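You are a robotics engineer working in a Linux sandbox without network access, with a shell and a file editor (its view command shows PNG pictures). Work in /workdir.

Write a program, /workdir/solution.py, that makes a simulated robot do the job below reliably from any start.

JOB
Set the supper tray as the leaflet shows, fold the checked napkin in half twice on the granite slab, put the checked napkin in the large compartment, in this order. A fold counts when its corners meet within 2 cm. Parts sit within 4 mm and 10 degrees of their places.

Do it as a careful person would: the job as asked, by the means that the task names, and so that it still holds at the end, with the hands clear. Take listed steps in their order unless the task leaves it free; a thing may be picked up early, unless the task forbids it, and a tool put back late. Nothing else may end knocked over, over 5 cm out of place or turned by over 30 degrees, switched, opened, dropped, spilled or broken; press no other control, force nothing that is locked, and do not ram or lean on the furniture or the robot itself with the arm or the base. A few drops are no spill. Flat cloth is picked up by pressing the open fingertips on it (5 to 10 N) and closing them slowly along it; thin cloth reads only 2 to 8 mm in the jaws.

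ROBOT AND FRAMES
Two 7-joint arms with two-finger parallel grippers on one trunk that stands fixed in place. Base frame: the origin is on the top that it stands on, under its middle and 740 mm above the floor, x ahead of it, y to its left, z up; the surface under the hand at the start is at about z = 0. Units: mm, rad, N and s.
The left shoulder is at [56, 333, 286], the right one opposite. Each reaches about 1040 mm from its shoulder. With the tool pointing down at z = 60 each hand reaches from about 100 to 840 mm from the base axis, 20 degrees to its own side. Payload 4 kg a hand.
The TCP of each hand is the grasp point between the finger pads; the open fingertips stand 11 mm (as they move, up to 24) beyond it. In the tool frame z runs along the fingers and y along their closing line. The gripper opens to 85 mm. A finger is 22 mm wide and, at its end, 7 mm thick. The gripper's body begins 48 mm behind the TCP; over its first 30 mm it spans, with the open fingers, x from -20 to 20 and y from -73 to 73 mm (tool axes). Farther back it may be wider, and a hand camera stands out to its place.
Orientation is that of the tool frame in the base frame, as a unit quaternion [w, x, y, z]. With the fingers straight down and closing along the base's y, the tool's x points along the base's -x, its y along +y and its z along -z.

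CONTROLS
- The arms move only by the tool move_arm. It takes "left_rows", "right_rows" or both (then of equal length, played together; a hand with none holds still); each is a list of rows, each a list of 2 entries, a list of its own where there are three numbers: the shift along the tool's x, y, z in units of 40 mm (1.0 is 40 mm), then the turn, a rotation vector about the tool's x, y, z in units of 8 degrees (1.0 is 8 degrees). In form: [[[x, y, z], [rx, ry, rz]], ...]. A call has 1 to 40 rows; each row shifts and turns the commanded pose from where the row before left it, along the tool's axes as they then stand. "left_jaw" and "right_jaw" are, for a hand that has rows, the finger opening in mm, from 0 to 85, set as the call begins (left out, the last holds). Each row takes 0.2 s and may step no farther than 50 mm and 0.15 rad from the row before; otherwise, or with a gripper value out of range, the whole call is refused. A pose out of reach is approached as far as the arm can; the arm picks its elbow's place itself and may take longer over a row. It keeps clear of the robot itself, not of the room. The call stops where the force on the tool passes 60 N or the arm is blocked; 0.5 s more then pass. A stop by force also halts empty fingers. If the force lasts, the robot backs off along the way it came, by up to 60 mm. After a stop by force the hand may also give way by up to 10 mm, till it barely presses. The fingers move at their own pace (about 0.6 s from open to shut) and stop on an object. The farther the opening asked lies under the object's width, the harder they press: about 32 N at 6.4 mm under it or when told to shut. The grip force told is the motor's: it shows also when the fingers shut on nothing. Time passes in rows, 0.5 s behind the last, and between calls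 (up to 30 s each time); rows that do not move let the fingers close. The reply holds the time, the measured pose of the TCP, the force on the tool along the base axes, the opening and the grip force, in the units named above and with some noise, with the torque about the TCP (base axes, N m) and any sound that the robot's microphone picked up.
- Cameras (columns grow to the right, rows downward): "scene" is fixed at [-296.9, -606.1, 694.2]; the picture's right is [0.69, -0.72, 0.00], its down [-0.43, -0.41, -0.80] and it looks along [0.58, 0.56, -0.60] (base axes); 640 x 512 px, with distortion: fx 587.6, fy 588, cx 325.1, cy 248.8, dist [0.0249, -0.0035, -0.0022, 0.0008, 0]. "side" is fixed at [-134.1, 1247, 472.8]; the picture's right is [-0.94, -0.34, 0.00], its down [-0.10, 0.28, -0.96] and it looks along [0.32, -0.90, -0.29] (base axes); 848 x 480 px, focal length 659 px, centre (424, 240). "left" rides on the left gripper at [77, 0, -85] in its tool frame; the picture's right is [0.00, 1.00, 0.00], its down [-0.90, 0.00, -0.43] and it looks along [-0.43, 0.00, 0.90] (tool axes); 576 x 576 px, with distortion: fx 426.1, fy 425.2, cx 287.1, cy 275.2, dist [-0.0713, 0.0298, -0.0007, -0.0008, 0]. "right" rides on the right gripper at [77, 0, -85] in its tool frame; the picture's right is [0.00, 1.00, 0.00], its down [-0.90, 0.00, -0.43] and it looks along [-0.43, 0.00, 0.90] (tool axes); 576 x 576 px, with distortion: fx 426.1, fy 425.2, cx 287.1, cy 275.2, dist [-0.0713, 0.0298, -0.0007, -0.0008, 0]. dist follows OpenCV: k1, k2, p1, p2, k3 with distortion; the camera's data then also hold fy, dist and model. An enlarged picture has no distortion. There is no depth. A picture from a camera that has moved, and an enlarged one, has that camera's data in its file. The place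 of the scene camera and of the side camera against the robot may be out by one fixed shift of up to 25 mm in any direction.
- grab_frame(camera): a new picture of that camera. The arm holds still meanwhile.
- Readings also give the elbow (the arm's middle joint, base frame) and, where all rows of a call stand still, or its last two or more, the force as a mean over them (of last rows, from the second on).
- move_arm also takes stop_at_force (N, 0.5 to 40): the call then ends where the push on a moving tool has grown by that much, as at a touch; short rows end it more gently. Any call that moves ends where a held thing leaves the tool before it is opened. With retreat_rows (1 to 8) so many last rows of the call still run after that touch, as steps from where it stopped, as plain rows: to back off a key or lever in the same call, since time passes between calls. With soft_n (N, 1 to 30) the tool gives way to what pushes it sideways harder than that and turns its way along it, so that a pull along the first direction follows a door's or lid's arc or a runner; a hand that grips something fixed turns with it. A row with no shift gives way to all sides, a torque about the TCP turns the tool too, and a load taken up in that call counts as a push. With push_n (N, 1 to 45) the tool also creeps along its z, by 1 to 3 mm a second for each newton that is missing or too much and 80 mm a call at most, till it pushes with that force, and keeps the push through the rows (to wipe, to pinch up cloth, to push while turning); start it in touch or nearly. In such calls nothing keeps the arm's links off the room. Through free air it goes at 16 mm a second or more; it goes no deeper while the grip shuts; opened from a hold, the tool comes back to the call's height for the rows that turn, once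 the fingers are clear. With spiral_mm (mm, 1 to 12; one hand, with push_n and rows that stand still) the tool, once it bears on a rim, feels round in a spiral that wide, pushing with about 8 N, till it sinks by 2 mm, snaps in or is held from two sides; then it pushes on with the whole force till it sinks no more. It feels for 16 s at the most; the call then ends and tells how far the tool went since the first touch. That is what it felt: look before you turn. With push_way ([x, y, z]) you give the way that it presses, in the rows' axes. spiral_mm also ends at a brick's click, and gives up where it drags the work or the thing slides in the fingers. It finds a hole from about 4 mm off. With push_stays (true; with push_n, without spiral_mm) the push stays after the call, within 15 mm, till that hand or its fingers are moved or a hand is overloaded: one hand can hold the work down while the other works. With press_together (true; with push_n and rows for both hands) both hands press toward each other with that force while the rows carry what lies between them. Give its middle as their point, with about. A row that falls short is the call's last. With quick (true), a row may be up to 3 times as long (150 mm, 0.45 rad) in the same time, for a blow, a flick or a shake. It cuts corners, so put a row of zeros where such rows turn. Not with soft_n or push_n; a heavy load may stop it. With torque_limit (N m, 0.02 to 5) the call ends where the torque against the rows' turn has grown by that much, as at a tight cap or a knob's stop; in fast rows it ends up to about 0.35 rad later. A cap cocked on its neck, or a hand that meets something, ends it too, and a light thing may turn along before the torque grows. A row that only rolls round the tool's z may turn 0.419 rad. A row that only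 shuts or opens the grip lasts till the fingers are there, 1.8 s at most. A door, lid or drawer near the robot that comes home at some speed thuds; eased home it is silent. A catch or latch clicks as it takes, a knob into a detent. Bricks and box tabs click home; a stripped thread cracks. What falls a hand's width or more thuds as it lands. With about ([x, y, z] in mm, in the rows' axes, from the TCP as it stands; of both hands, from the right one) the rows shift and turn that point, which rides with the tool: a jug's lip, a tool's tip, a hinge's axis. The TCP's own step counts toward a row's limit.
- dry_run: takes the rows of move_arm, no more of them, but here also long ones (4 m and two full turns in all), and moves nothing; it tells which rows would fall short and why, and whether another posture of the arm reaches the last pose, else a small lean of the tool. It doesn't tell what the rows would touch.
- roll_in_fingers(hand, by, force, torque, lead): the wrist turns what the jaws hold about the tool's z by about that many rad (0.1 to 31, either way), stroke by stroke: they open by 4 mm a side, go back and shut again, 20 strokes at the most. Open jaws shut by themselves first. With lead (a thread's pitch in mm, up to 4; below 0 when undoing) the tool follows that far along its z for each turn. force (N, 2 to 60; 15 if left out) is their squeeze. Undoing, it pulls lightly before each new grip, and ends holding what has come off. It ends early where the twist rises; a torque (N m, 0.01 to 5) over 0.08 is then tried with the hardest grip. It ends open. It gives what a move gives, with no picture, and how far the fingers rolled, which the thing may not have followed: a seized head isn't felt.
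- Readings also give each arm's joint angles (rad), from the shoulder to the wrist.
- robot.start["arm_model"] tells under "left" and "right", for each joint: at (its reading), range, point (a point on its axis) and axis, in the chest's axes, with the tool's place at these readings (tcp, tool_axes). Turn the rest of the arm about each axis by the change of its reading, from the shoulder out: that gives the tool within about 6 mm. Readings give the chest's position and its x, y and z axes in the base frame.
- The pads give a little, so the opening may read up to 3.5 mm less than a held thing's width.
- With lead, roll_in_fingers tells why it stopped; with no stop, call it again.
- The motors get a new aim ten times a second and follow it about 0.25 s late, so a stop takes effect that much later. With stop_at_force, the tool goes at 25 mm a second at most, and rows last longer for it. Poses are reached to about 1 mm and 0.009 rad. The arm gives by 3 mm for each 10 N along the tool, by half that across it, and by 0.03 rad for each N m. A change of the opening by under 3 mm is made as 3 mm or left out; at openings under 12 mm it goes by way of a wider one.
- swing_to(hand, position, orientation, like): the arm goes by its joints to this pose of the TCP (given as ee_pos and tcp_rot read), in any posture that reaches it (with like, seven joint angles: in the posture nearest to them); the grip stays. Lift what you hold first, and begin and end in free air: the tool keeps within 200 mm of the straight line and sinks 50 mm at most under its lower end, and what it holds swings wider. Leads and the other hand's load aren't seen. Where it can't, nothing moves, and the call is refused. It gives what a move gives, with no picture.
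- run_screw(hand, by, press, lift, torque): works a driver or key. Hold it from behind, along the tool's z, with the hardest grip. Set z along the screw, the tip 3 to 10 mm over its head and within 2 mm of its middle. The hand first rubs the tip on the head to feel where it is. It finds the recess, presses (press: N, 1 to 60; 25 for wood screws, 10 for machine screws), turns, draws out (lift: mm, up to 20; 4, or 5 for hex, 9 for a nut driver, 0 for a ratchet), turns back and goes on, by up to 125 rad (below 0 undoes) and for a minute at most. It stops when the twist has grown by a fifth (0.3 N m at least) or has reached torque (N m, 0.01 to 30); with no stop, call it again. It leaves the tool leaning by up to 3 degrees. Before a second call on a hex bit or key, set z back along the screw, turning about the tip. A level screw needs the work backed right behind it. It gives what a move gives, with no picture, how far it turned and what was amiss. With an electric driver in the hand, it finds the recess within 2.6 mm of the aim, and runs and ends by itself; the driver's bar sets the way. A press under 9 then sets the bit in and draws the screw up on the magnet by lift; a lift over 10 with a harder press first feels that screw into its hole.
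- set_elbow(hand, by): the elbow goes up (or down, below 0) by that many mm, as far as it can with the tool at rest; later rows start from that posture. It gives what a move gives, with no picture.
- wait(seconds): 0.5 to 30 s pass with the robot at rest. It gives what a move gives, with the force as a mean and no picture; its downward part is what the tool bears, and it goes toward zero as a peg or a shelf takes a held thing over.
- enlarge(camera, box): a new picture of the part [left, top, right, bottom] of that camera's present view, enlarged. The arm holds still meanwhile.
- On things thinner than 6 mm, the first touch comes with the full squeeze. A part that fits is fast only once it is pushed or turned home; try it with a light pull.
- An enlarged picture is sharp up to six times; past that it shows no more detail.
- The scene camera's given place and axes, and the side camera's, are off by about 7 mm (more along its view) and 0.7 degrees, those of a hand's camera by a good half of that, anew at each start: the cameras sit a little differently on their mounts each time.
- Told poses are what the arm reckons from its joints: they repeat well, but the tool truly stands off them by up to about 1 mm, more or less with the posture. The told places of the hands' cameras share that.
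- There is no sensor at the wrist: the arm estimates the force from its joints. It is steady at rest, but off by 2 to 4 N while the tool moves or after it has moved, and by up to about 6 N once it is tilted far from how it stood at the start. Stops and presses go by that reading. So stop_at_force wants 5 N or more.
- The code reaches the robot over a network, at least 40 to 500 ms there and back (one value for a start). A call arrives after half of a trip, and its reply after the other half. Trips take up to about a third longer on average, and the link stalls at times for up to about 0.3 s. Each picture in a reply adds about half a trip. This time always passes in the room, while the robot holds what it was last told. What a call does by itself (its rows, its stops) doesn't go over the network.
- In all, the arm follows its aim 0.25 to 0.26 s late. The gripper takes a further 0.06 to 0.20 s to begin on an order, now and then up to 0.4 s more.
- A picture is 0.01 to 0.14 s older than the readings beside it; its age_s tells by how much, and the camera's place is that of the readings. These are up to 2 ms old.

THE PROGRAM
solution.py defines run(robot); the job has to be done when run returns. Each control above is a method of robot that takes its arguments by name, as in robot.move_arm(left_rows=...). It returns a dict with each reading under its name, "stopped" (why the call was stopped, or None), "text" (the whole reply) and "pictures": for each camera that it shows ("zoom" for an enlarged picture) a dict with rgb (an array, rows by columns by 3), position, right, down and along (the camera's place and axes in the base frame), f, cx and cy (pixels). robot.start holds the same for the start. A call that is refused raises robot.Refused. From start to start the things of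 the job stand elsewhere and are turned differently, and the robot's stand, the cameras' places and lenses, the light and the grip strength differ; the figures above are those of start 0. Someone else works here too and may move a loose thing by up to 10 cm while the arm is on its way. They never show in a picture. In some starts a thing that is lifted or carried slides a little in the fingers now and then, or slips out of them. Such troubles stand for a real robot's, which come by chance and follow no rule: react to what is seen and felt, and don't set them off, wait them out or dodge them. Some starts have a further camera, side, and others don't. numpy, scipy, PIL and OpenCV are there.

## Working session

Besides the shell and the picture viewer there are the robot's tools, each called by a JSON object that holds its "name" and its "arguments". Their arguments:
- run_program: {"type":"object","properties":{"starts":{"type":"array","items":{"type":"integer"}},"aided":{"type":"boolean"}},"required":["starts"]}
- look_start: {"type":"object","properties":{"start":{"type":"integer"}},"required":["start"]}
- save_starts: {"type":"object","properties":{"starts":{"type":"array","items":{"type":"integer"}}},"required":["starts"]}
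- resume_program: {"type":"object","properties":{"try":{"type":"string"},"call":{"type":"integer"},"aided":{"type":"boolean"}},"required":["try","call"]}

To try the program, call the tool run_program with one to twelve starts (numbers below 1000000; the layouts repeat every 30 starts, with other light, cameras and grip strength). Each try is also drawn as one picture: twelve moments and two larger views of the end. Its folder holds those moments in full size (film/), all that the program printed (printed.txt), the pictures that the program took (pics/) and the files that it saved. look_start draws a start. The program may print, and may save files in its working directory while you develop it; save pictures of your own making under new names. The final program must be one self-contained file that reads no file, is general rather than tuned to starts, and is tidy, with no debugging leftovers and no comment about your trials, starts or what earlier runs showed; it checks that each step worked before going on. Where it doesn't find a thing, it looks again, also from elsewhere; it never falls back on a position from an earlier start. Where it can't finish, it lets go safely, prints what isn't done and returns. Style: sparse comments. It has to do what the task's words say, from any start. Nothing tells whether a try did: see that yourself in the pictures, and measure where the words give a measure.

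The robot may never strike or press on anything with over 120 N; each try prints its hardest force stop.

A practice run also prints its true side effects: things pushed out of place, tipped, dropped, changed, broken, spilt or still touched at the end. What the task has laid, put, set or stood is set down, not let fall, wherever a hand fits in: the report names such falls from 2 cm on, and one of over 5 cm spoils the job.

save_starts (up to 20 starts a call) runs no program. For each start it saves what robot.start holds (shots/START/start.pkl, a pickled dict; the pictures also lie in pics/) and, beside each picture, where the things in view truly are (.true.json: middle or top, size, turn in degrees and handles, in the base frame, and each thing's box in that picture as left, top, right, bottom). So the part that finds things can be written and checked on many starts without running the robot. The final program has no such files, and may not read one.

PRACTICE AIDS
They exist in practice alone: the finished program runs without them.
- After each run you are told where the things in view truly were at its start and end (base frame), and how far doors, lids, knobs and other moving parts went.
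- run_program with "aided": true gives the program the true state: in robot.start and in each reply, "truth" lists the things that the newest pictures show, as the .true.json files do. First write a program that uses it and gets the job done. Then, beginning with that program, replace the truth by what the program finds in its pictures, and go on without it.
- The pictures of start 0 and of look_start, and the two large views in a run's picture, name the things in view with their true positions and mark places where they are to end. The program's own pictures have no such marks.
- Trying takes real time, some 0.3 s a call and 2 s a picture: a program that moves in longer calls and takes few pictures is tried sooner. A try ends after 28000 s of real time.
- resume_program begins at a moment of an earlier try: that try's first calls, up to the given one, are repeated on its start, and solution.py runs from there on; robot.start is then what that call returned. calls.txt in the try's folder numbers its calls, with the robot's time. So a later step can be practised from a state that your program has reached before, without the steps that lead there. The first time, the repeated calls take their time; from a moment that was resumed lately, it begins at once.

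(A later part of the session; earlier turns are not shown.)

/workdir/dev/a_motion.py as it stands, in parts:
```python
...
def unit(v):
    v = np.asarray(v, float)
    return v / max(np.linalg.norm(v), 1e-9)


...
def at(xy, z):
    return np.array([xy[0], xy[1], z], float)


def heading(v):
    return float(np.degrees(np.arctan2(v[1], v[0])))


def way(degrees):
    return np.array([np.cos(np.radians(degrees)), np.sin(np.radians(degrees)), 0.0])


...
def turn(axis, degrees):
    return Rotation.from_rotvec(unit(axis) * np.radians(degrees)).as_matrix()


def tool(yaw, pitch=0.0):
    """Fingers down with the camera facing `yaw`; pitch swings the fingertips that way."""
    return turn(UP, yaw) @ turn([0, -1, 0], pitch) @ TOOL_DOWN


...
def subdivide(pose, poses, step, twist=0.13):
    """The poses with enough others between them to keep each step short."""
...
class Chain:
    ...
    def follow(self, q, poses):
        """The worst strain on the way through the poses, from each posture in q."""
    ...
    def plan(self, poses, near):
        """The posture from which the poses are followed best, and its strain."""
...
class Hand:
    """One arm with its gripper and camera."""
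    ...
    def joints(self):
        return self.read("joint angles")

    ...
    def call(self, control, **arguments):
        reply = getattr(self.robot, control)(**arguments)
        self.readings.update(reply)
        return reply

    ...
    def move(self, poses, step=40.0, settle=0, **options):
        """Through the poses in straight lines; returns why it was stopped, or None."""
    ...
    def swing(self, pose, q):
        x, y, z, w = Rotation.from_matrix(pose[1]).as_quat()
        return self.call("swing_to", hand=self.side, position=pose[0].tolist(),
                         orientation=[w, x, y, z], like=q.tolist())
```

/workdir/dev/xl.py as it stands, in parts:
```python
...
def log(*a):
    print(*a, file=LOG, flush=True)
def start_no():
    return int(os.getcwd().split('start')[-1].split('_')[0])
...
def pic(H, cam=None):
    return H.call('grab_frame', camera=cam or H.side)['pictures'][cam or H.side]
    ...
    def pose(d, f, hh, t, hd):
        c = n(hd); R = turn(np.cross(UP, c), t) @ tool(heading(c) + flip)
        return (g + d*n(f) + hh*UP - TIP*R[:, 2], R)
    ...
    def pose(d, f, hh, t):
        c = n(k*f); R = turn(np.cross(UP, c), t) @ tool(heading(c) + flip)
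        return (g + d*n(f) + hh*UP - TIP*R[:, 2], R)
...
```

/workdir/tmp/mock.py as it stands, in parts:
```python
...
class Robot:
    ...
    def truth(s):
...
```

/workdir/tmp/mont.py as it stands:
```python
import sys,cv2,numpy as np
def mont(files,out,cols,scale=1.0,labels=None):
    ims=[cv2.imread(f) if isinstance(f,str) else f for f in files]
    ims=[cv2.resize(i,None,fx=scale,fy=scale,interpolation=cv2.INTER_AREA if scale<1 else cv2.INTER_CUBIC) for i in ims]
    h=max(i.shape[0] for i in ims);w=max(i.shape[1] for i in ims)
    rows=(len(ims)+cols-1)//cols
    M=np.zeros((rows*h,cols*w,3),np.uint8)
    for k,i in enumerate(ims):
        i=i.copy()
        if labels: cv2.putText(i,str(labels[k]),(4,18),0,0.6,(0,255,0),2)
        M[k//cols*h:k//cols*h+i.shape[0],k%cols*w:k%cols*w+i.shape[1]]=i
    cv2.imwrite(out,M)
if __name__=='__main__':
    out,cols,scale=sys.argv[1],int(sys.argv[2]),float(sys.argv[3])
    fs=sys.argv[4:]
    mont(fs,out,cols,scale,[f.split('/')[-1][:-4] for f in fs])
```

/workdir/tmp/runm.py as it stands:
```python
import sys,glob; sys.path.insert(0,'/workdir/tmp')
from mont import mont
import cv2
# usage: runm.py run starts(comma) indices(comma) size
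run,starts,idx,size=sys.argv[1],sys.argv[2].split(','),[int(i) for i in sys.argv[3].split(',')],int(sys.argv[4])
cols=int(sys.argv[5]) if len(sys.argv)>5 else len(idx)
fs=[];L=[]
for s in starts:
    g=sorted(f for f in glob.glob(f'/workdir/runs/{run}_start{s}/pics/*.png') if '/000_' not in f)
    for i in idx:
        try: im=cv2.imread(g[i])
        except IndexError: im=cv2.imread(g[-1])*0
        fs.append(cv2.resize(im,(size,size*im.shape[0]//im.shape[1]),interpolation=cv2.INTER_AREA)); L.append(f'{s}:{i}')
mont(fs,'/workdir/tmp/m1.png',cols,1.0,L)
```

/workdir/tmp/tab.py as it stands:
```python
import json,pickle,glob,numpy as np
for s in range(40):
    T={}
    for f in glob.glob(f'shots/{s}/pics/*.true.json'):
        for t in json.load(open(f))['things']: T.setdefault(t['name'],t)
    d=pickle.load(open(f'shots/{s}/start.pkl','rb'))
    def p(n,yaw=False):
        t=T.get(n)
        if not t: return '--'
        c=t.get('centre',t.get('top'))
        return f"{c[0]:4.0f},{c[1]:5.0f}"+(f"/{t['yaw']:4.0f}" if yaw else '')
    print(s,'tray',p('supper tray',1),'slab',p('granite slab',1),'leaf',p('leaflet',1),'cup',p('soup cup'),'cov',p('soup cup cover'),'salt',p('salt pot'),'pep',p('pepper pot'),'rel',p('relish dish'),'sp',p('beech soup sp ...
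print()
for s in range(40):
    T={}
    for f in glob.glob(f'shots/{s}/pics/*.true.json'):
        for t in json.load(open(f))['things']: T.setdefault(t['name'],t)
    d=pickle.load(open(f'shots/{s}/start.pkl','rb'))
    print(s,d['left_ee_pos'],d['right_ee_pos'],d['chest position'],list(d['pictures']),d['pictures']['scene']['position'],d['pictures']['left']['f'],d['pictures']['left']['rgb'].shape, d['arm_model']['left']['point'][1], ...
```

View /workdir/tmp/m1.png

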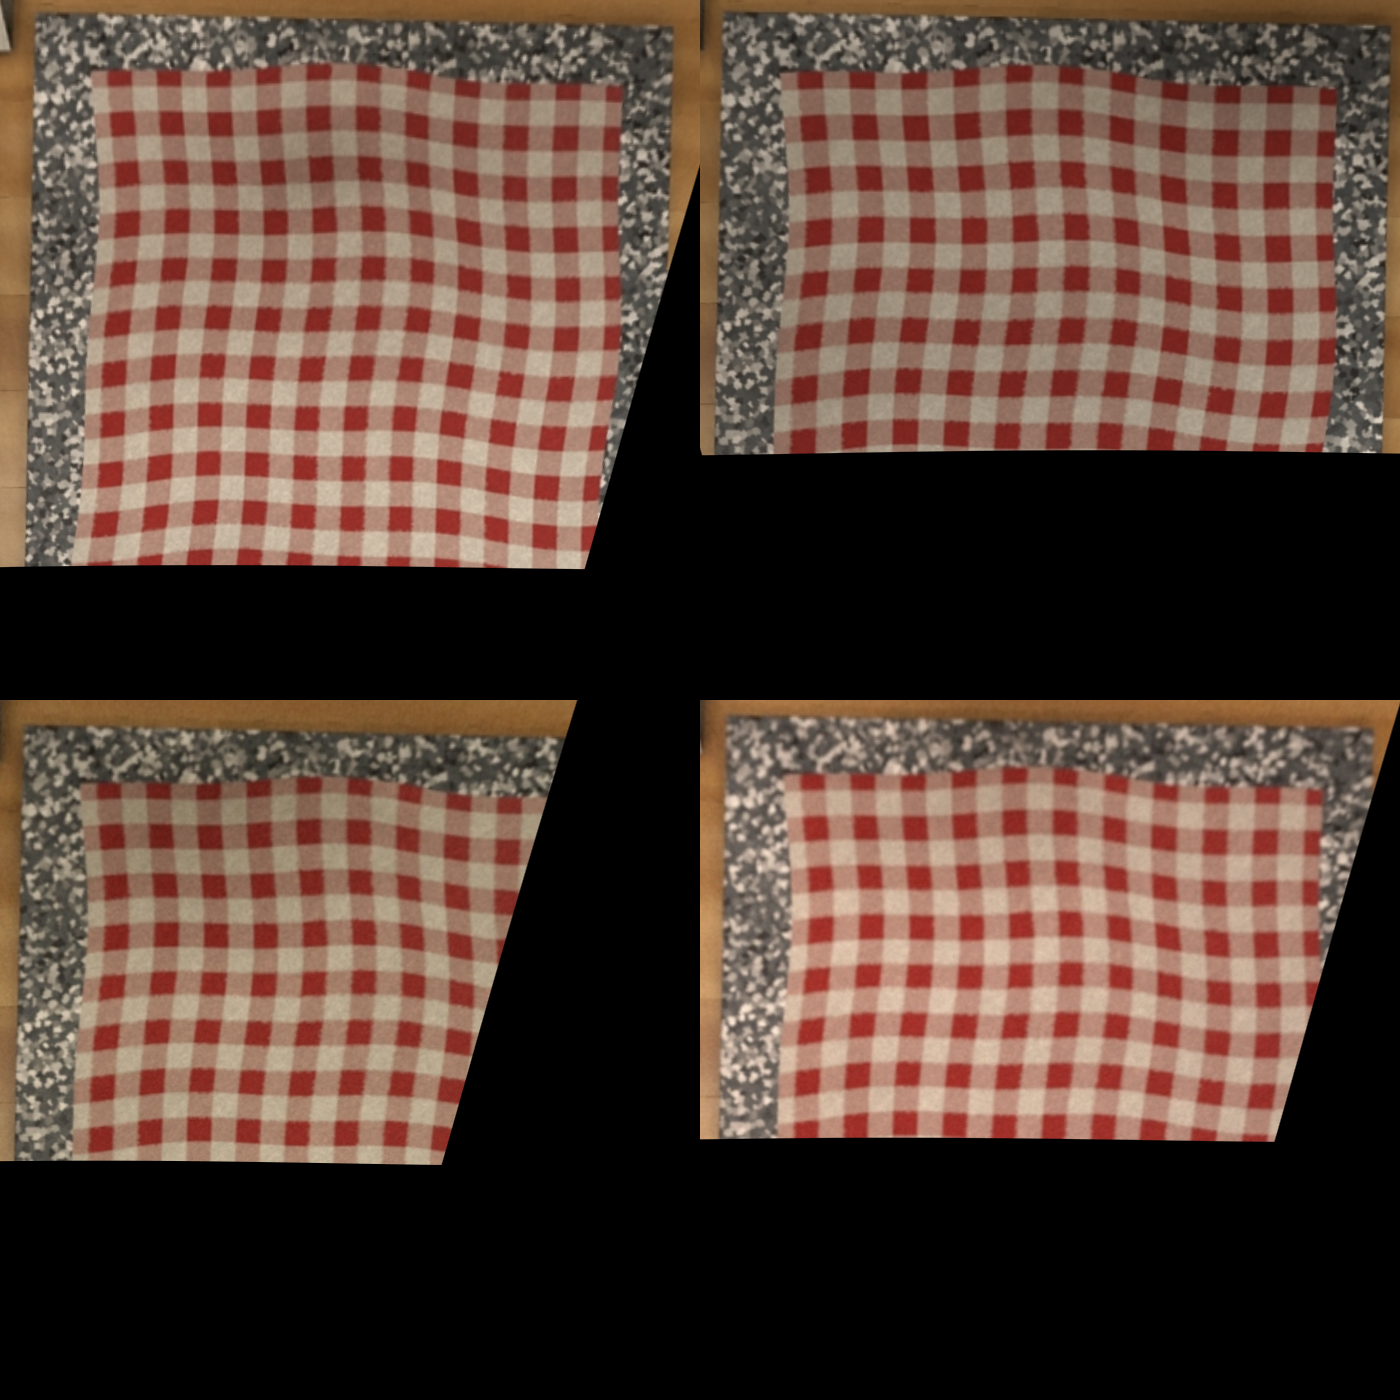

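```bash
cd /workdir; for i in 2 3 4 5 6 7; do echo "--- x$i"; cat dev/x$i.py | cut -c1-230; done
```

```text
--- x2
def run(robot):
    b = B(robot); h = 'right'; s = start_no(); t0 = time.time(); print('T0', t0)
    C = nap(b); NL, NR, FR, FL = C
    ey = unit(FL-FR); ex = unit(FR-NR); mid = C.mean(0)
    view = lambda: (b.zoom_at('scene', mid + [0, 0, 40], 560), nap(b))
    V = {3: (10, 14, 0, 100, 45), 4: (12, 10, 90, 100, 60), 5: (13, 13, -45, 140, 0), 12: (161, 12, 90, 50, 70), 33: (80, 12, 90, 120, 60), 35: (13, 13, 45, 50, 45)}[s]
    ix, iy, yaw, H, tilt = V
    g = FR - ix*ex + iy*ey; e = FL - ix*ex - iy*ey
    R = down(yaw)
    if yaw == 90: R = down(-90)
    pinch(b, h, g, R, jaw=36)
    b.pic(h)
    tips, Rs = arc(g, e, H, R, tilt, zend=25 if yaw != 0 else 35)
    W = tipway(tips, Rs)
    for i in range(0, 20, 5):
        b.path(h, W[i:i+5]); view()
    b.pic(h)
    b.still(h, 2, jaw=25)
    p, R = b.pose(h)
    b.path(h, [(p - 25*R[:, 2], R), (p - 25*R[:, 2] + [0, 0, 80], R)], step=20)
    b.go(h, [mid[0]+20, mid[1], 300], down(0, -25), jaw=85)
    b.pic(h); view()
    print('T1', time.time())
--- x3
def run(robot):
    H = Hand(robot, dict(robot.start), 'right'); s = start_no()
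    C = nap(H); NL, NR, FR, FL = C; mid = C.mean(0)
    ey = unit(FL-FR); ex = unit(FR-NR)
    # close_dir, height, tilt, second close offset, second height, second tilt
    cd, H1, t1, H2, t2 = {3: (90, 100, 40, 100, 40), 4: (45, 120, 0, 120, 0), 5: (135, 70, 40, 70, 40), 33: (45, 70, 30, 140, 30), 35: (0, 100, 40, 60, 40), 12: (135, 120, 40, 120, 40)}[s]
    g = FR - 12*ex + 12*ey; e = FL - 12*ex - 12*ey
    carry(H, g, e, cd, H1, t1, mid=mid)
    C = overview(H, mid, 'one'); NL, NR, FR, FL = C
    a, b = unit(FR - NR), unit(NL - NR)
    inn = unit(at(a + b, 0))
    g = NR + 17*inn; e = NL + 12*ex - 12*ey
    carry(H, g, e, heading(inn) + (cd - 135), H2, t2, mid=mid, shots=('mid',))
    C = overview(H, mid, 'two')
    zoom_at(H, 'scene', mid + 40*UP, 560)
--- x4
def run(robot):
    H = Hand(robot, dict(robot.start), 'right'); s = start_no()
    C = nap(H); NL, NR, FR, FL = C; mid = C.mean(0)
    ey = unit(FL-FR); ex = unit(FR-NR)
    if s in (3, 4, 5, 33, 35, 34):
        h, t, jaw = {3: (45, 45, 36), 4: (70, 45, 36), 5: (70, 45, 70), 33: (100, 45, 36), 35: (30, 50, 36), 34: (55, 45, 70)}[s]
        g = (FR+NR)/2 + (jaw/2-4)*ey; e = (FL+NL)/2 - 10*ey
        run_profile(H, g, e, 88, [(h*0.3, h*0.6, t*0.6), (h*0.9, h, t), (130, h, t), (930, h, t), (1000, 18, t)], jaw=jaw, mid=mid, shots=(2, 3))
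    elif s == 27:
        g = mid; e = mid + 300*ey
        run_profile(H, g, e, 88, [(0, 80, 0), (0, 175, 0), (30, 150, 10), (90, 80, 30), (160, 15, 40)], jaw=50, mid=mid, shots=(1, 2))
    elif s == 29:
        g = (FR+FL)/2 - 12*ex; e = g + 300*unit(ey + 0.5*ex)
        run_profile(H, g, e, 88, [(0, 160, 0), (-180, 370, 0), (-140, 300, 0), (100, 25, 0)], jaw=40, mid=mid, shots=(1, 2))
    C = overview(H, mid, 'one')
--- x5
def run(robot):
    H = Hand(robot, dict(robot.start), 'right'); s = start_no()
    C = nap(H); NL, NR, FR, FL = C; mid = C.mean(0)
    ey = unit(FL-FR); ex = unit(FR-NR)
    cd, jaw, inset, h, t0, t = {3: (88, 20, 7, 45, 0, 55), 4: (88, 14, 4, 50, 0, 55), 5: (88, 28, 4, 45, 0, 55), 33: (-2, 24, 8, 45, 0, 70), 34: (-2, 24, 6, 60, -35, 75), 35: (-2, 16, 4, 35, 0, 70)}[s]
    g = (FR+NR)/2 + inset*ey; e = (FL+NL)/2 - 10*ey
    pts = [(0, 0, t0), (h*0.25, h*0.55, t0 + (t-t0)*0.6), (h*0.9, h, t), (130, h, t), (930, h, t), (1000, 18, min(t, 50))]
    opts = [(0, profile(g, e, tool(yaw), pts)) for yaw in ((cd+90, cd-90) if cd > 45 else (cd-90,))]
    if cd < 45: opts = [(0, profile(g, e, tool(cd+90), pts))]
    W = opts[best(H, opts)][1]
    goto(H, W, jaw=jaw, safe=130)
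    pinch(H, g, W[0][1], jaw, 7, 9.5 + 11*abs(np.sin(np.radians(t0))))
    pic(H)
    H.move(W[1:3], step=15); pic(H); nap(H, 'mid')
    H.move(W[3:4], step=20); nap(H, 'mid')
    H.move(W[4:], step=30)
    H.stay(1, jaw=22)
    p, R = H.pose
    H.move([(p - 25*R[:, 2], R), (p - 25*R[:, 2] + 70*UP, R)], step=25)
    C = overview(H, mid, 'one')
--- x6
def run(robot):
    H = Hand(robot, dict(robot.start), 'right'); s = start_no()
    C = nap(H); NL, NR, FR, FL = C; mid = C.mean(0)
    K1, K2 = FR, FL; u = unit(K2-K1); v = unit(NR-FR); L = 323
    a, phi0, phi1, h, tilt = [(0, 45, 45, 30, 35), (0, 45, 45, 60, 35), (0, 45, 30, 30, 35), (0, 45, 30, 60, 35), (0, 45, 35, 100, 35),
        (55, 0, 28, 35, 40), (55, 0, 28, 60, 40), (95, 0, 20, 40, 45), (95, 0, 20, 60, 45), (75, 0, 15, 45, 45)][(s//30) % 10]
    log('variant', a, phi0, phi1, h, tilt)
    n0 = np.sin(np.radians(phi0))*u + np.cos(np.radians(phi0))*v
    centre = K1 + a*u + 13*n0
    G = np.array([(centre + 18*n0 - K1) @ u, (centre + 18*n0 - K1) @ v])
    opts = [(0, roll_poses(K1 - 18*n0, u, v, L, G, phi0, phi1, h, tilt, f)) for f in (90, -90)]
    W = opts[best(H, opts)][1]
    goto(H, W, jaw=36, safe=130)
    pinch(H, centre, W[0][1], 36, 7, 9.5)
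    def note(tag):
        t = truth(H, 'checked napkin'); c = np.array(t['own_corners'])
        log('LOC', tag, local(c[[2, 3, 1, 0]], K1, u, v), t['top_z'], t['lies_open'])
    pic(H); note('grip')
    H.move(W[1:5], step=25); zoom_at(H, 'scene', mid + 40*UP, 520); note('a')
    H.move(W[5:8], step=25); zoom_at(H, 'scene', mid + 40*UP, 520); note('b')
    H.move(W[8:], step=25); note('c')
    H.stay(1, jaw=22)
    p, R = H.pose
    H.move([(p - 25*R[:, 2], R), (p - 25*R[:, 2] + 70*UP, R)], step=25)
    C = overview(H, mid, 'one'); note('end')
    log('ERR', int(norm(C[2]-C[1])), int(norm(C[3]-C[0])))
--- x7
VAR = [(75, 25, 20, 45, 1, 1), (75, 25, 40, 45, 1, 1), (100, 20, 20, 45, 1, 1), (100, 20, 40, 45, 1, 1), (100, 30, 30, 45, 1, 1), (100, 10, 30, 45, 1, 0.6),
       (125, 10, 30, 45, 1, 0.6), (125, 20, 30, 45, 1, 0.8), (125, 20, 45, 45, 1, 0.8), (140, 10, 40, 45, 1, 0.5), (100, 20, 30, 20, 1, 1), (100, 20, 30, 0, 1, 1)]
def setup(C, i):
    NL, NR, FR, FL = C
    K1, K2 = NR, FR; u = unit(K2-K1); v = unit(NL-NR); L = 323
    a, phi1, h, tilt, k, ta = VAR[i]
    centre = K1 + a*u + 13*v
    return K1, u, v, centre, [(0, roll2(K1 - 18*v, u, v, L, (a, 31), phi1, h, tilt, f, k, ta)) for f in (90, -90)]
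def run(robot):
    H = Hand(robot, dict(robot.start), 'right'); s = start_no()
    C = np.array([[209, -635, 9], [202, -959, 9], [525, -972, 9], [532, -649, 9.]]); mid = C.mean(0)
    i = (s//30) % 12; log('variant', VAR[i])
    K1, u, v, centre, opts = setup(C, i)
    W = opts[best(H, opts)][1]
    goto(H, W, jaw=36, safe=130)
    pinch(H, centre, W[0][1], 36, 7, 9.5)
    def note(tag):
        t = truth(H, 'checked napkin'); c = np.array(t['own_corners'])
        log('LOC', tag, local(c[[1, 2, 0, 3]], K1, u, v), t['top_z'], t['lies_open']); return c
    H.move(W[1:4], step=25); zoom_at(H, 'scene', mid + 40*UP, 520); note('a')
    H.move(W[4:7], step=25); zoom_at(H, 'scene', mid + 40*UP, 520); note('b')
    H.move(W[7:], step=25)
    H.stay(1, jaw=22)
    p, R = H.pose
    H.move([(p - 25*R[:, 2], R), (p - 25*R[:, 2] + 70*UP, R)], step=25)
    overview(H, mid, 'one'); c = note('end')
    d = c[3] - c[2]; d[2] = 0
    if norm(d) < 20: d = 20*v
    p = c[2] - 25*u - 20*v
    wipe(H, p, p + d, force=(3, 6)[i % 2])
    overview(H, mid, 'two'); c = note('wiped')
```

```bash
cd /workdir; python3 tmp/runm.py 014 2161,2191 0,1,2 460 3; cp tmp/m1.png tmp/m2.png; python3 tmp/runm.py 015 2524,2554,2584 0,1 460 3; python3 tmp/mont.py tmp/m3.png 1 1.0 tmp/m2.png tmp/m1.png
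```

```text
(no output)
```

View /workdir/tmp/m3.png

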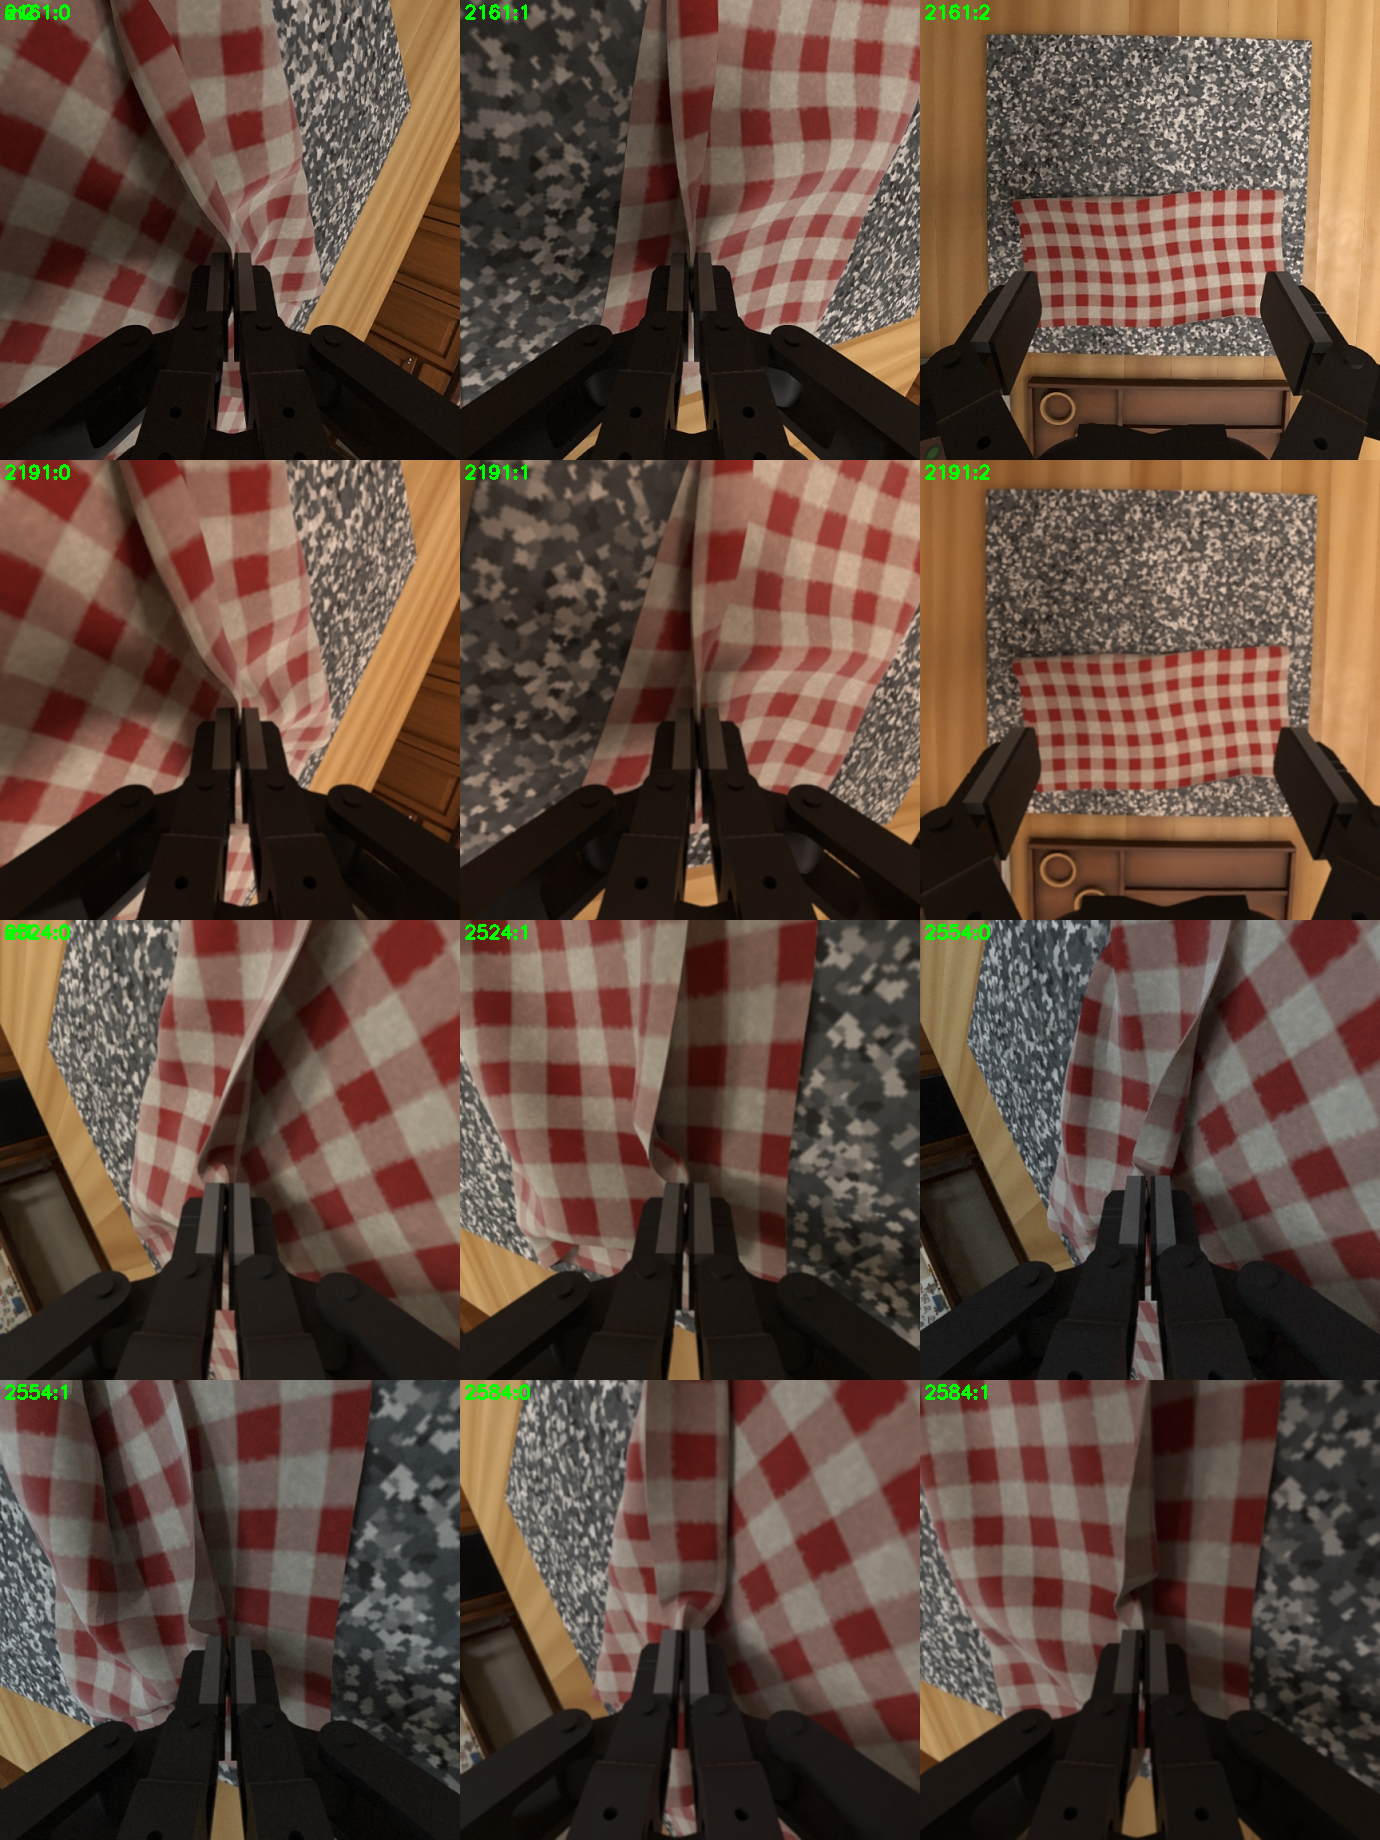

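```bash
cd /workdir; python3 -c "
import json
t=json.load(open('shots/0/pics/000_scene.true.json'))
for k,v in t.items():
    if k!='things': print(k,v)
for x in t['things']: print({k:v for k,v in x.items() if k!='box'})
"; ls runs/003_start0/pics pics; cat runs/003_start0/pics/008_left.json; python3 tmp/mont.py tmp/m1.png 3 1.0 runs/003_start0/pics/002_left.png runs/003_start0/pics/00[3-6]_zoom.png runs/003_start0/pics/008_left.png
```

```text
time_s 0.0
{'name': 'soup cup', 'centre': [277.0, 378.0, 34.0], 'size': [82.0, 82.0, 68.0], 'yaw': -109.0, 'tilt': 0, 'foot_top_z': [0.0, 68.0]}
{'name': 'soup cup cover', 'centre': [344.0, 318.0, 17.0], 'size': [84.0, 84.0, 34.0], 'yaw': -93.0, 'tilt': 0, 'foot_top_z': [0.0, 34.0]}
{'name': 'salt pot', 'centre': [447.0, 454.0, 27.0], 'size': [33.0, 32.0, 54.0], 'yaw': 125.0, 'tilt': 0, 'foot_top_z': [0.0, 54.0]}
{'name': 'pepper pot', 'centre': [530.0, 531.0, 27.0], 'size': [33.0, 32.0, 54.0], 'yaw': -140.0, 'tilt': 0, 'foot_top_z': [0.0, 54.0]}
{'name': 'relish dish', 'centre': [460.0, 334.0, 16.0], 'size': [52.0, 52.0, 32.0], 'yaw': -91.0, 'tilt': 0, 'foot_top_z': [0.0, 32.0]}
{'name': 'beech soup spoon', 'centre': [193.0, 418.0, 7.0], 'size': [40.0, 173.0, 13.0], 'yaw': -59.0, 'tilt': 0, 'foot_top_z': [0.0, 13.0]}
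{'name': 'checked napkin', 'centre': [371.0, -241.0, 8.0], 'corners': [[202.0, -392.0, 9.0], [525.0, -406.0, 9.0], [532.0, -82.0, 9.0], [209.0, -69.0, 9.0]], 'top_z': 11.0, 'own_corners': [[209.0, -69.0, 9.0], [202.0, -392.0, 9.0], [525.0, -406.0, 9.0], [532.0, -82.0, 9.0]], 'lies_open': 1.0}
{'name': 'granite slab', 'top': [371.0, -240.0, 8.0], 'size': [386.0, 386.0], 'yaw': -91.0}
{'name': 'large compartment', 'top': [301.0, 161.0, 6.0], 'size': [204.0, 200.0], 'yaw': -91.0}
{'name': 'leaflet', 'centre': [646.0, 176.0, 133.0], 'size': [420.0, 193.0, 265.0], 'yaw': -91.0, 'tilt': 0, 'foot_top_z': [0.0, 265.0]}
{'name': 'supper tray', 'centre': [357.0, 130.0, 9.0], 'size': [280.0, 330.0, 18.0], 'yaw': -91.0, 'tilt': 0, 'foot_top_z': [0.0, 18.0]}
{'name': 'empanada', 'centre': [422.0, 624.0, 23.0], 'size': [94.0, 47.0, 23.0], 'yaw': -88.0, 'tilt': 0, 'foot_top_z': [12.0, 35.0]}
{'name': 'empanada', 'centre': [340.0, 626.0, 23.0], 'size': [94.0, 47.0, 23.0], 'yaw': -97.0, 'tilt': 0, 'foot_top_z': [12.0, 35.0]}
pics:

runs/003_start0/pics:
000_left.json
000_left.png
000_right.json
000_right.png
000_scene.json
000_scene.png
000_side.json
000_side.png
002_left.json
002_left.png
003_zoom.json
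003_zoom.png
004_zoom.json
004_zoom.png
005_zoom.json
005_zoom.png
006_zoom.json
006_zoom.png
008_left.json
008_left.png
011_left.json
011_left.png
013_right.json
013_right.png
{"position": [366.7, 130.2, 408.9], "right": [0.0016, 1.0, -0.002], "down": [1.0, -0.0015, 0.007], "along": [0.007, -0.002, -1.0], "f": 426.1, "cx": 287.1, "cy": 275.2, "fy": 425.2, "dist": [-0.0713, 0.0298, -0.0007, -0.0008, 0], "model": "radial", "age_s": 0.016}
```

View /workdir/tmp/m1.png

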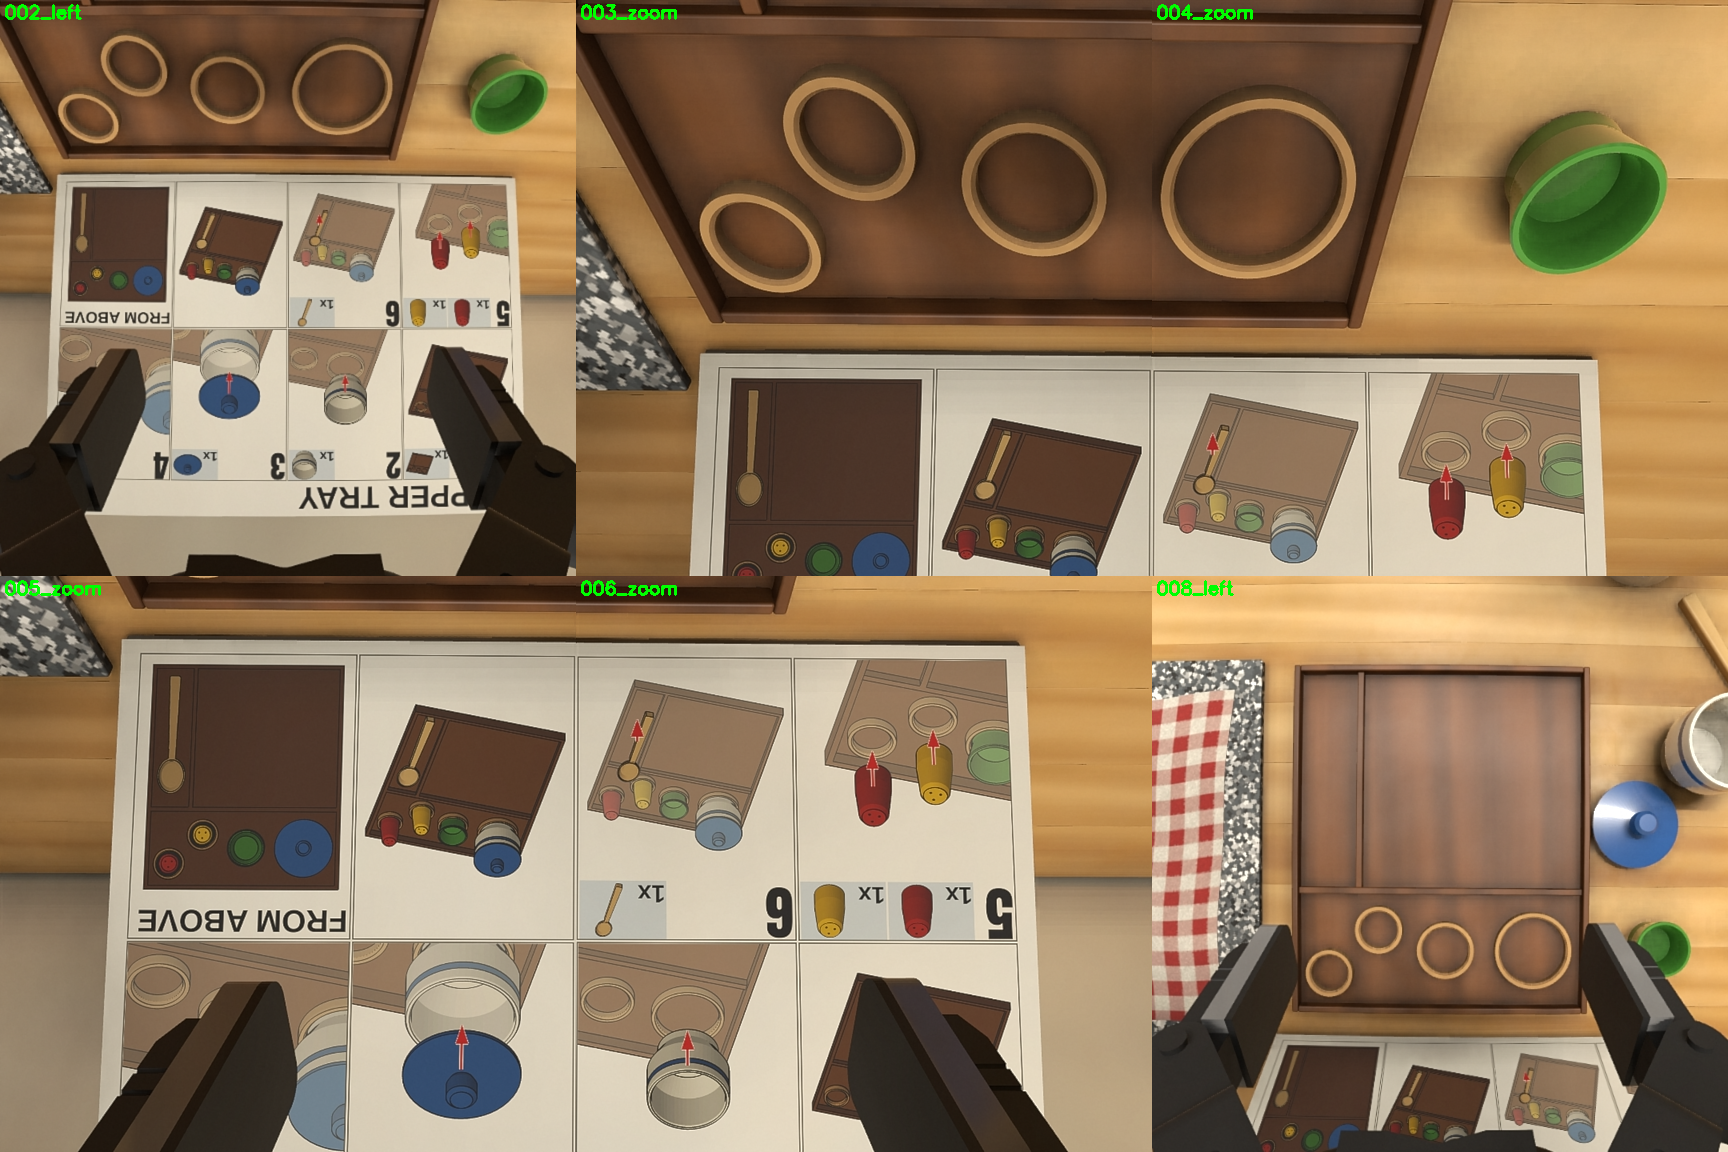

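```bash
cd /workdir; cat > dev/x13.py <<'E'
CAM = np.array([77.0, 0, -85]); ALONG = unit([-0.43, 0, 0.90])
def cam_pose(target, dist, yaw, pitch=-25.5, lean=None):
    R = tool(yaw, pitch)
    if lean is not None: R = lean @ R
    return (np.array(target, float) - dist*(R @ ALONG) - R @ CAM, R)
def go(H, pose, safe=230):
    q, s = H.chain.plan([pose], H.joints)
    if q is None: return False
    p, r = H.pose
    if p[2] < safe - 10: H.move([(at(p, safe), r)])
    first = (at(pose[0], max(safe, pose[0][2])), pose[1])
    try:
        if H.chain.follow(H.joints[None], subdivide(H.pose, [first, pose], 40))[0] < 0.9: H.move([first, pose], settle=1)
        else:
            q, s = H.chain.plan([first, pose], H.joints)
            if q is None: return False
            H.swing(first, q); H.move([pose], settle=1)
    except H.robot.Refused as e:
        log('refused', str(e)[:150]); return False
    return True
def run(robot):
    rd = dict(robot.start); L, R = Hand(robot, rd, 'left'), Hand(robot, rd, 'right'); s = start_no()
    T = {t['name']: t for t in robot.start['truth']}
    def get(n):
        t = truth(L, n)
        if t: T[n] = t
        return np.array(T[n]['centre']) if n in T else None
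    tray = get('supper tray')
    park = lambda H, sg: go(H, (np.array([300, sg*640, 330.]), tool(heading([240, sg*310]) + 180)))
    park(R, -1)
    for H, sg in ((L, 1), (R, -1)):
        n = 0
        for yaw in (180, 90, -90, 0, 135, -135):
            if n < 3 and go(H, cam_pose(tray + 40*way(yaw)*-1, 430, yaw)): pic(H); n += 1; log('PIC tray', yaw)
        if (sg == 1) == (tray[1] > -300):
            for x in (220, 470):
                for yaw in (180, 90, -90):
                    if go(H, cam_pose([x, tray[1] + 270, 0], 430, yaw)): pic(H); log('PIC parts', yaw); break
            for name in ('soup cup', 'soup cup cover', 'relish dish', 'salt pot', 'pepper pot', 'beech soup spoon'):
                c = get(name)
                if c is None: continue
                n = 0
                for yaw in (180, 90, -90, 0):
                    pitch = (-25.5, 10, 25)[(s//30 + n) % 3]
                    if n < 2 and go(H, cam_pose(c, 270, yaw, pitch), 190): pic(H); n += 1; log('PIC', name, yaw, pitch)
            if s % 30 == 0:
                P = np.array([596, 30, 66.]); 
                if go(H, cam_pose(P, 260, 180, -25.5, turn([0, 1, 0], -40))):
                    pic(H); H.call('enlarge', camera=H.side, box=[140, 120, 440, 420])
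        else:
            slab = tray + [14, -370, 0]
            for yaw in (180, 90, -90):
                if sg < 0 and go(H, cam_pose(slab, 430, yaw)): pic(H); log('PIC slab', yaw)
        park(H, sg)
E
cat dev/a_motion.py dev/xl.py dev/x13.py > solution.py; python3 tmp/mock.py 2880; grep -c PIC tmp/mk_start2880/log.txt; grep PIC tmp/mk_start2880/log.txt | tr '\n' ';'; python3 tmp/tab.py | head -50
```

```text
23
PIC tray 180;PIC tray 90;PIC tray -90;PIC parts 90;PIC parts 180;PIC soup cup 90 -25.5;PIC soup cup -90 10;PIC soup cup cover 90 -25.5;PIC soup cup cover -90 10;PIC relish dish 180 -25.5;PIC relish dish 90 10;PIC salt pot 180 -25.5;PIC salt pot 90 10;PIC pepper pot 180 -25.5;PIC pepper pot 90 10;PIC beech soup spoon 90 -25.5;PIC beech soup spoon -90 10;PIC tray 180;PIC tray -90;PIC tray 135;PIC slab 180;PIC slab 90;PIC slab -90;0 tray  357,  130/ -91 slab  371, -240/ -91 leaf  646,  176/ -91 cup  277,  378 cov  344,  318 salt  447,  454 pep  530,  531 rel  460,  334 sp  193,  418/ -59
1 tray  357, -435/ -91 slab  371, -806/ -91 leaf  646, -390/ -91 cup  119, -215 cov  304, -238 salt  503,  -54 pep  505, -152 rel  434, -202 sp  233, -122/-121
2 tray  357,  201/ -91 slab  371, -169/ -91 leaf  646,  247/ -91 cup  270,  428 cov  388,  401 salt  488,  572 pep  584,  579 rel  500,  486 sp  170,  454/ -52
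3 tray  357, -223/ -91 slab  371, -593/ -91 leaf  646, -178/ -91 cup   98,  -72 cov  260,  -11 salt  429,  120 pep  475,  150 rel  401,  -43 sp  228,   78/ -80
4 tray  357, -223/ -91 slab  371, -593/ -91 leaf  646, -178/ -91 cup  143,    6 cov  373,  -22 salt  442,  121 pep  480,   65 rel  505,  169 sp  283,  100/ -77
5 tray  357, -223/ -91 slab  371, -593/ -91 leaf  646, -178/ -91 cup  110,  -59 cov  252,   16 salt  445,  111 pep  484,   57 rel  511,  169 sp  249,   84/-122
6 tray  357, -435/ -91 slab  371, -806/ -91 leaf  646, -390/ -91 cup  106, -219 cov  248, -190 salt  501,  -48 pep  455, -117 rel  396, -270 sp  216, -116/ -87
7 tray  392,  236/ -91 slab  406, -134/ -91 leaf  682,  282/ -91 cup  195,  393 cov  359,  448 salt  471,  526 pep  545,  609 rel  511,  457 sp  264,  553/ -97
8 tray  357,  201/ -91 slab  371, -169/ -91 leaf  646,  247/ -91 cup  174,  412 cov  348,  394 salt  452,  499 pep  536,  554 rel  460,  404 sp  333,  525/ -67
9 tray  357, -435/ -91 slab  371, -806/ -91 leaf  650, -391/ -91 cup  107, -208 cov  346, -248 salt  568, -109 pep  482, -127 rel  422, -176 sp  200, -110/  21
10 tray  357,  201/ -91 slab  371, -169/ -91 leaf  646,  247/ -91 cup  258,  459 cov  184,  398 salt  528,  585 pep  509,  483 rel  392,  382 sp  277,  522/ -83
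11 tray  357,  130/ -91 slab  371, -240/ -91 leaf  646,  176/ -91 cup  253,  339 cov  339,  319 salt  505,  434 pep  489,  507 rel  418,  375 sp  153,  444/-118
12 tray  357, -223/ -91 slab  371, -593/ -91 leaf  646, -178/ -91 cup  121,  -45 cov  259,   -2 salt  594,  133 pep  515,  101 rel  453,  -16 sp  292,   63/-116
13 tray  392,  166/ -91 slab  406, -205/ -91 leaf  682,  233/ -91 cup  270,  349 cov  416,  380 salt  472,  497 pep  510,  434 rel  536,  542 sp  328,  483/ -88
14 tray  357, -435/ -91 slab  371, -806/ -91 leaf  646, -390/ -91 cup   97, -179 cov  307, -244 salt  528,  -63 pep  450, -117 rel  458, -218 sp  292, -150/-113
15 tray  357,  130/ -91 slab  371, -240/ -91 leaf  646,  176/ -91 cup  212,  354 cov  351,  317 salt  479,  436 pep  508,  508 rel  418,  386 sp  293,  458/ -82
16 tray  357, -435/ -91 slab  371, -806/ -91 leaf  646, -390/ -91 cup   97, -202 cov  323, -232 salt  460,  -61 pep  474, -133 rel  448, -217 sp  227,  -91/-148
17 tray  357,  201/ -91 slab  371, -169/ -91 leaf  646,  247/ -91 cup  207,  451 cov  358,  411 salt  522,  486 pep  457,  512 rel  511,  577 sp  325,  449/ -61
18 tray  357,  130/ -91 slab  371, -240/ -91 leaf  646,  176/ -91 cup  207,  328 cov  355,  345 salt  494,  542 pep  522,  461 rel  453,  375 sp  167,  442/ -54
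19 tray  357,  130/ -91 slab  371, -240/ -91 leaf  646,  176/ -92 cup  265,  306 cov  392,  340 salt  441,  474 pep  472,  413 rel  568,  502 sp  224,  389/ -76
20 tray  392,  166/ -91 slab  406, -205/ -91 leaf  682,  211/ -91 cup  174,  371 cov  350,  382 salt  532,  478 pep  555,  573 rel  481,  415 sp  251,  483/ -98
21 tray  357,  130/ -91 slab  371, -240/ -91 leaf  646,  176/ -91 cup  158,  250 cov  325,  347 salt  472,  477 pep  553,  477 rel  489,  398 sp  310,  445/-118
22 tray  357, -223/ -91 slab  371, -593/ -91 leaf  646, -178/ -91 cup  120,  -70 cov  257,   24 salt  445,  122 pep  578,  142 rel  476,    1 sp  237,  124/-114
23 tray  357, -152/ -91 slab  371, -523/ -91 leaf  646, -107/ -91 cup  100,   68 cov  263,   34 salt  514,  137 pep  450,  173 rel  419,   83 sp  273,  144/ -67
24 tray  357,  201/ -91 slab  371, -169/ -91 leaf  646,  247/ -91 cup  180,  379 cov  355,  390 salt  571,  563 pep  463,  510 rel  445,  420 sp  277,  502/ -91
25 tray  392,  166/ -91 slab  406, -205/ -91 leaf  682,  211/ -91 cup  203,  337 cov  368,  368 salt  494,  485 pep  557,  548 rel  516,  406 sp  300,  466/ -80
26 tray  357, -223/ -91 slab  371, -593/ -91 leaf  646, -178/ -91 cup  155,  -86 cov  416,   -2 salt  424,  116 pep  484,   66 rel  564,  147 sp  161,  123/  74
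27 tray  357, -223/ -91 slab  371, -593/ -91 leaf  646, -178/ -91 cup  150,  -48 cov  281,    2 salt  512,   68 pep  445,  127 rel  443,   -9 sp  268,   99/ -68
28 tray  357, -435/ -91 slab  371, -806/ -91 leaf  646, -390/ -91 cup  113, -175 cov  316, -242 salt  465,  -84 pep  591,  -55 rel  516, -141 sp  335, -143/ -98
29 tray  357, -223/ -91 slab  371, -593/ -91 leaf  646, -178/ -91 cup  127,  -50 cov  329,  -22 salt  476,  150 pep  515,   68 rel  463,    7 sp  155,  129/  31
30 tray  357,  130/ -91 slab  371, -240/ -91 leaf  646,  176/ -91 cup  277,  378 cov  344,  318 salt  447,  454 pep  530,  531 rel  460,  334 sp  193,  418/ -59
31 tray  357, -435/ -91 slab  371, -806/ -91 leaf  646, -390/ -91 cup  119, -215 cov  304, -238 salt  503,  -54 pep  505, -152 rel  434, -202 sp  233, -122/-121
32 tray  357,  201/ -91 slab  371, -169/ -91 leaf  646,  247/ -91 cup  270,  428 cov  388,  401 salt  488,  572 pep  584,  579 rel  500,  486 sp  170,  454/ -52
33 tray  357, -223/ -91 slab  371, -593/ -91 leaf  646, -178/ -91 cup   98,  -72 cov  260,  -11 salt  429,  120 pep  475,  150 rel  401,  -43 sp  228,   78/ -80
34 tray  357, -223/ -91 slab  371, -593/ -91 leaf  646, -178/ -91 cup  143,    6 cov  373,  -22 salt  442,  121 pep  480,   65 rel  505,  169 sp  283,  100/ -77
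35 tray  357, -223/ -91 slab  371, -593/ -91 leaf  646, -178/ -91 cup  110,  -59 cov  252,   16 salt  445,  111 pep  484,   57 rel  511,  169 sp  249,   84/-122
36 tray  357, -435/ -91 slab  371, -806/ -91 leaf  646, -390/ -91 cup  106, -219 cov  248, -190 salt  501,  -48 pep  455, -117 rel  396, -270 sp  216, -116/ -87
37 tray  392,  236/ -91 slab  406, -134/ -91 leaf  682,  282/ -91 cup  195,  393 cov  359,  448 salt  471,  526 pep  545,  609 rel  511,  457 sp  264,  553/ -97
38 tray  357,  201/ -91 slab  371, -169/ -91 leaf  646,  247/ -91 cup  174,  412 cov  348,  394 salt  452,  499 pep  536,  554 rel  460,  404 sp  333,  525/ -67
39 tray  357, -435/ -91 slab  371, -806/ -91 leaf  650, -391/ -91 cup  107, -208 cov  346, -248 salt  568, -109 pep  482, -127 rel  422, -176 sp  200, -110/  21

0 [437.1, 323.3, 333.5] [453.4, -76.9, 319.7] [0.1, -0.0, 285.9] ['scene', 'right', 'left', 'side'] [-296.9 -606.1  694.2] 426.1 (576, 576, 3) [55.8, 333.4, 0.0] [209.0, -69.0, 9.0] [0.0, 18.0]
1 [453.7, -75.0, 343.8] [387.2, -447.0, 324.2] [0.1, 0.1, 285.8] ['scene', 'right', 'left', 'side'] [-153.6  190.7  685. ] 426.1 (576, 576, 3) [63.9, 333.7, 0.0] [209.0, -634.0, 9.0] [0.0, 18.0]
2 [424.4, 428.4, 284.8] [375.7, 20.5, 258.9] [0.0, 0.0, 285.8] ['scene', 'right', 'left', 'side'] [ -11.7 1116.2  993.2] 426.1 (576, 576, 3) [61.1, 335.3, 0.0] [209.0, 2.0, 9.0] [0.0, 18.0]
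3 [542.6, -30.1, 306.3] [375.0, -502.7, 319.9] [0.2, -0.1, 285.8] ['scene', 'right', 'left', 'side'] [ 43.6 169.1 975. ] 426.1 (576, 576, 3) [63.0, 334.4, 0.0] [209.0, -422.0, 9.0] [0.0, 18.0]
4 [375.5, -26.1, 343.1] [443.8, -519.2, 272.8] [0.1, -0.0, 285.7] ['scene', 'right', 'left', 'side'] [ -119.2 -1029.3   753.9] 426.1 (576, 576, 3) [64.3, 333.3, 0.0] [209.0, -422.0, 9.0] [0.0, 18.0]
5 [373.2, -48.6, 342.3] [404.0, -577.0, 319.8] [0.2, 0.1, 285.8] ['scene', 'right', 'left', 'side'] [-101.8  229.6  901.6] 426.1 (576, 576, 3) [64.3, 333.3, 0.0] [209.0, -422.0, 9.0] [0.0, 18.0]
6 [543.5, -6.0, 340.4] [431.5, -492.8, 247.2] [-0.0, -0.0, 285.6] ['scene', 'right', 'left', 'side'] [114.   57.3 993. ] 426.1 (576, 576, 3) [63.0, 334.4, 0.0] [209.0, -634.0, 9.0] [0.0, 18.0]
7 [418.5, 492.2, 258.9] [374.8, 26.8, 280.3] [-0.0, 0.1, 285.8] ['scene', 'right', 'left', 'side'] [-355.4  807.8 1080.3] 426.1 (576, 576, 3) [60.3, 335.4, 0.0] [244.0, 37.0, 9.0] [0.0, 18.0]
8 [435.8, 450.6, 291.6] [376.0, -24.0, 334.5] [-0.2, 0.1, 286.0] ['scene', 'right', 'left', 'side'] [  7.8 795.6 784.7] 426.1 (576, 576, 3) [60.5, 335.3, 0.0] [209.0, 2.0, 9.0] [0.0, 18.0]
```

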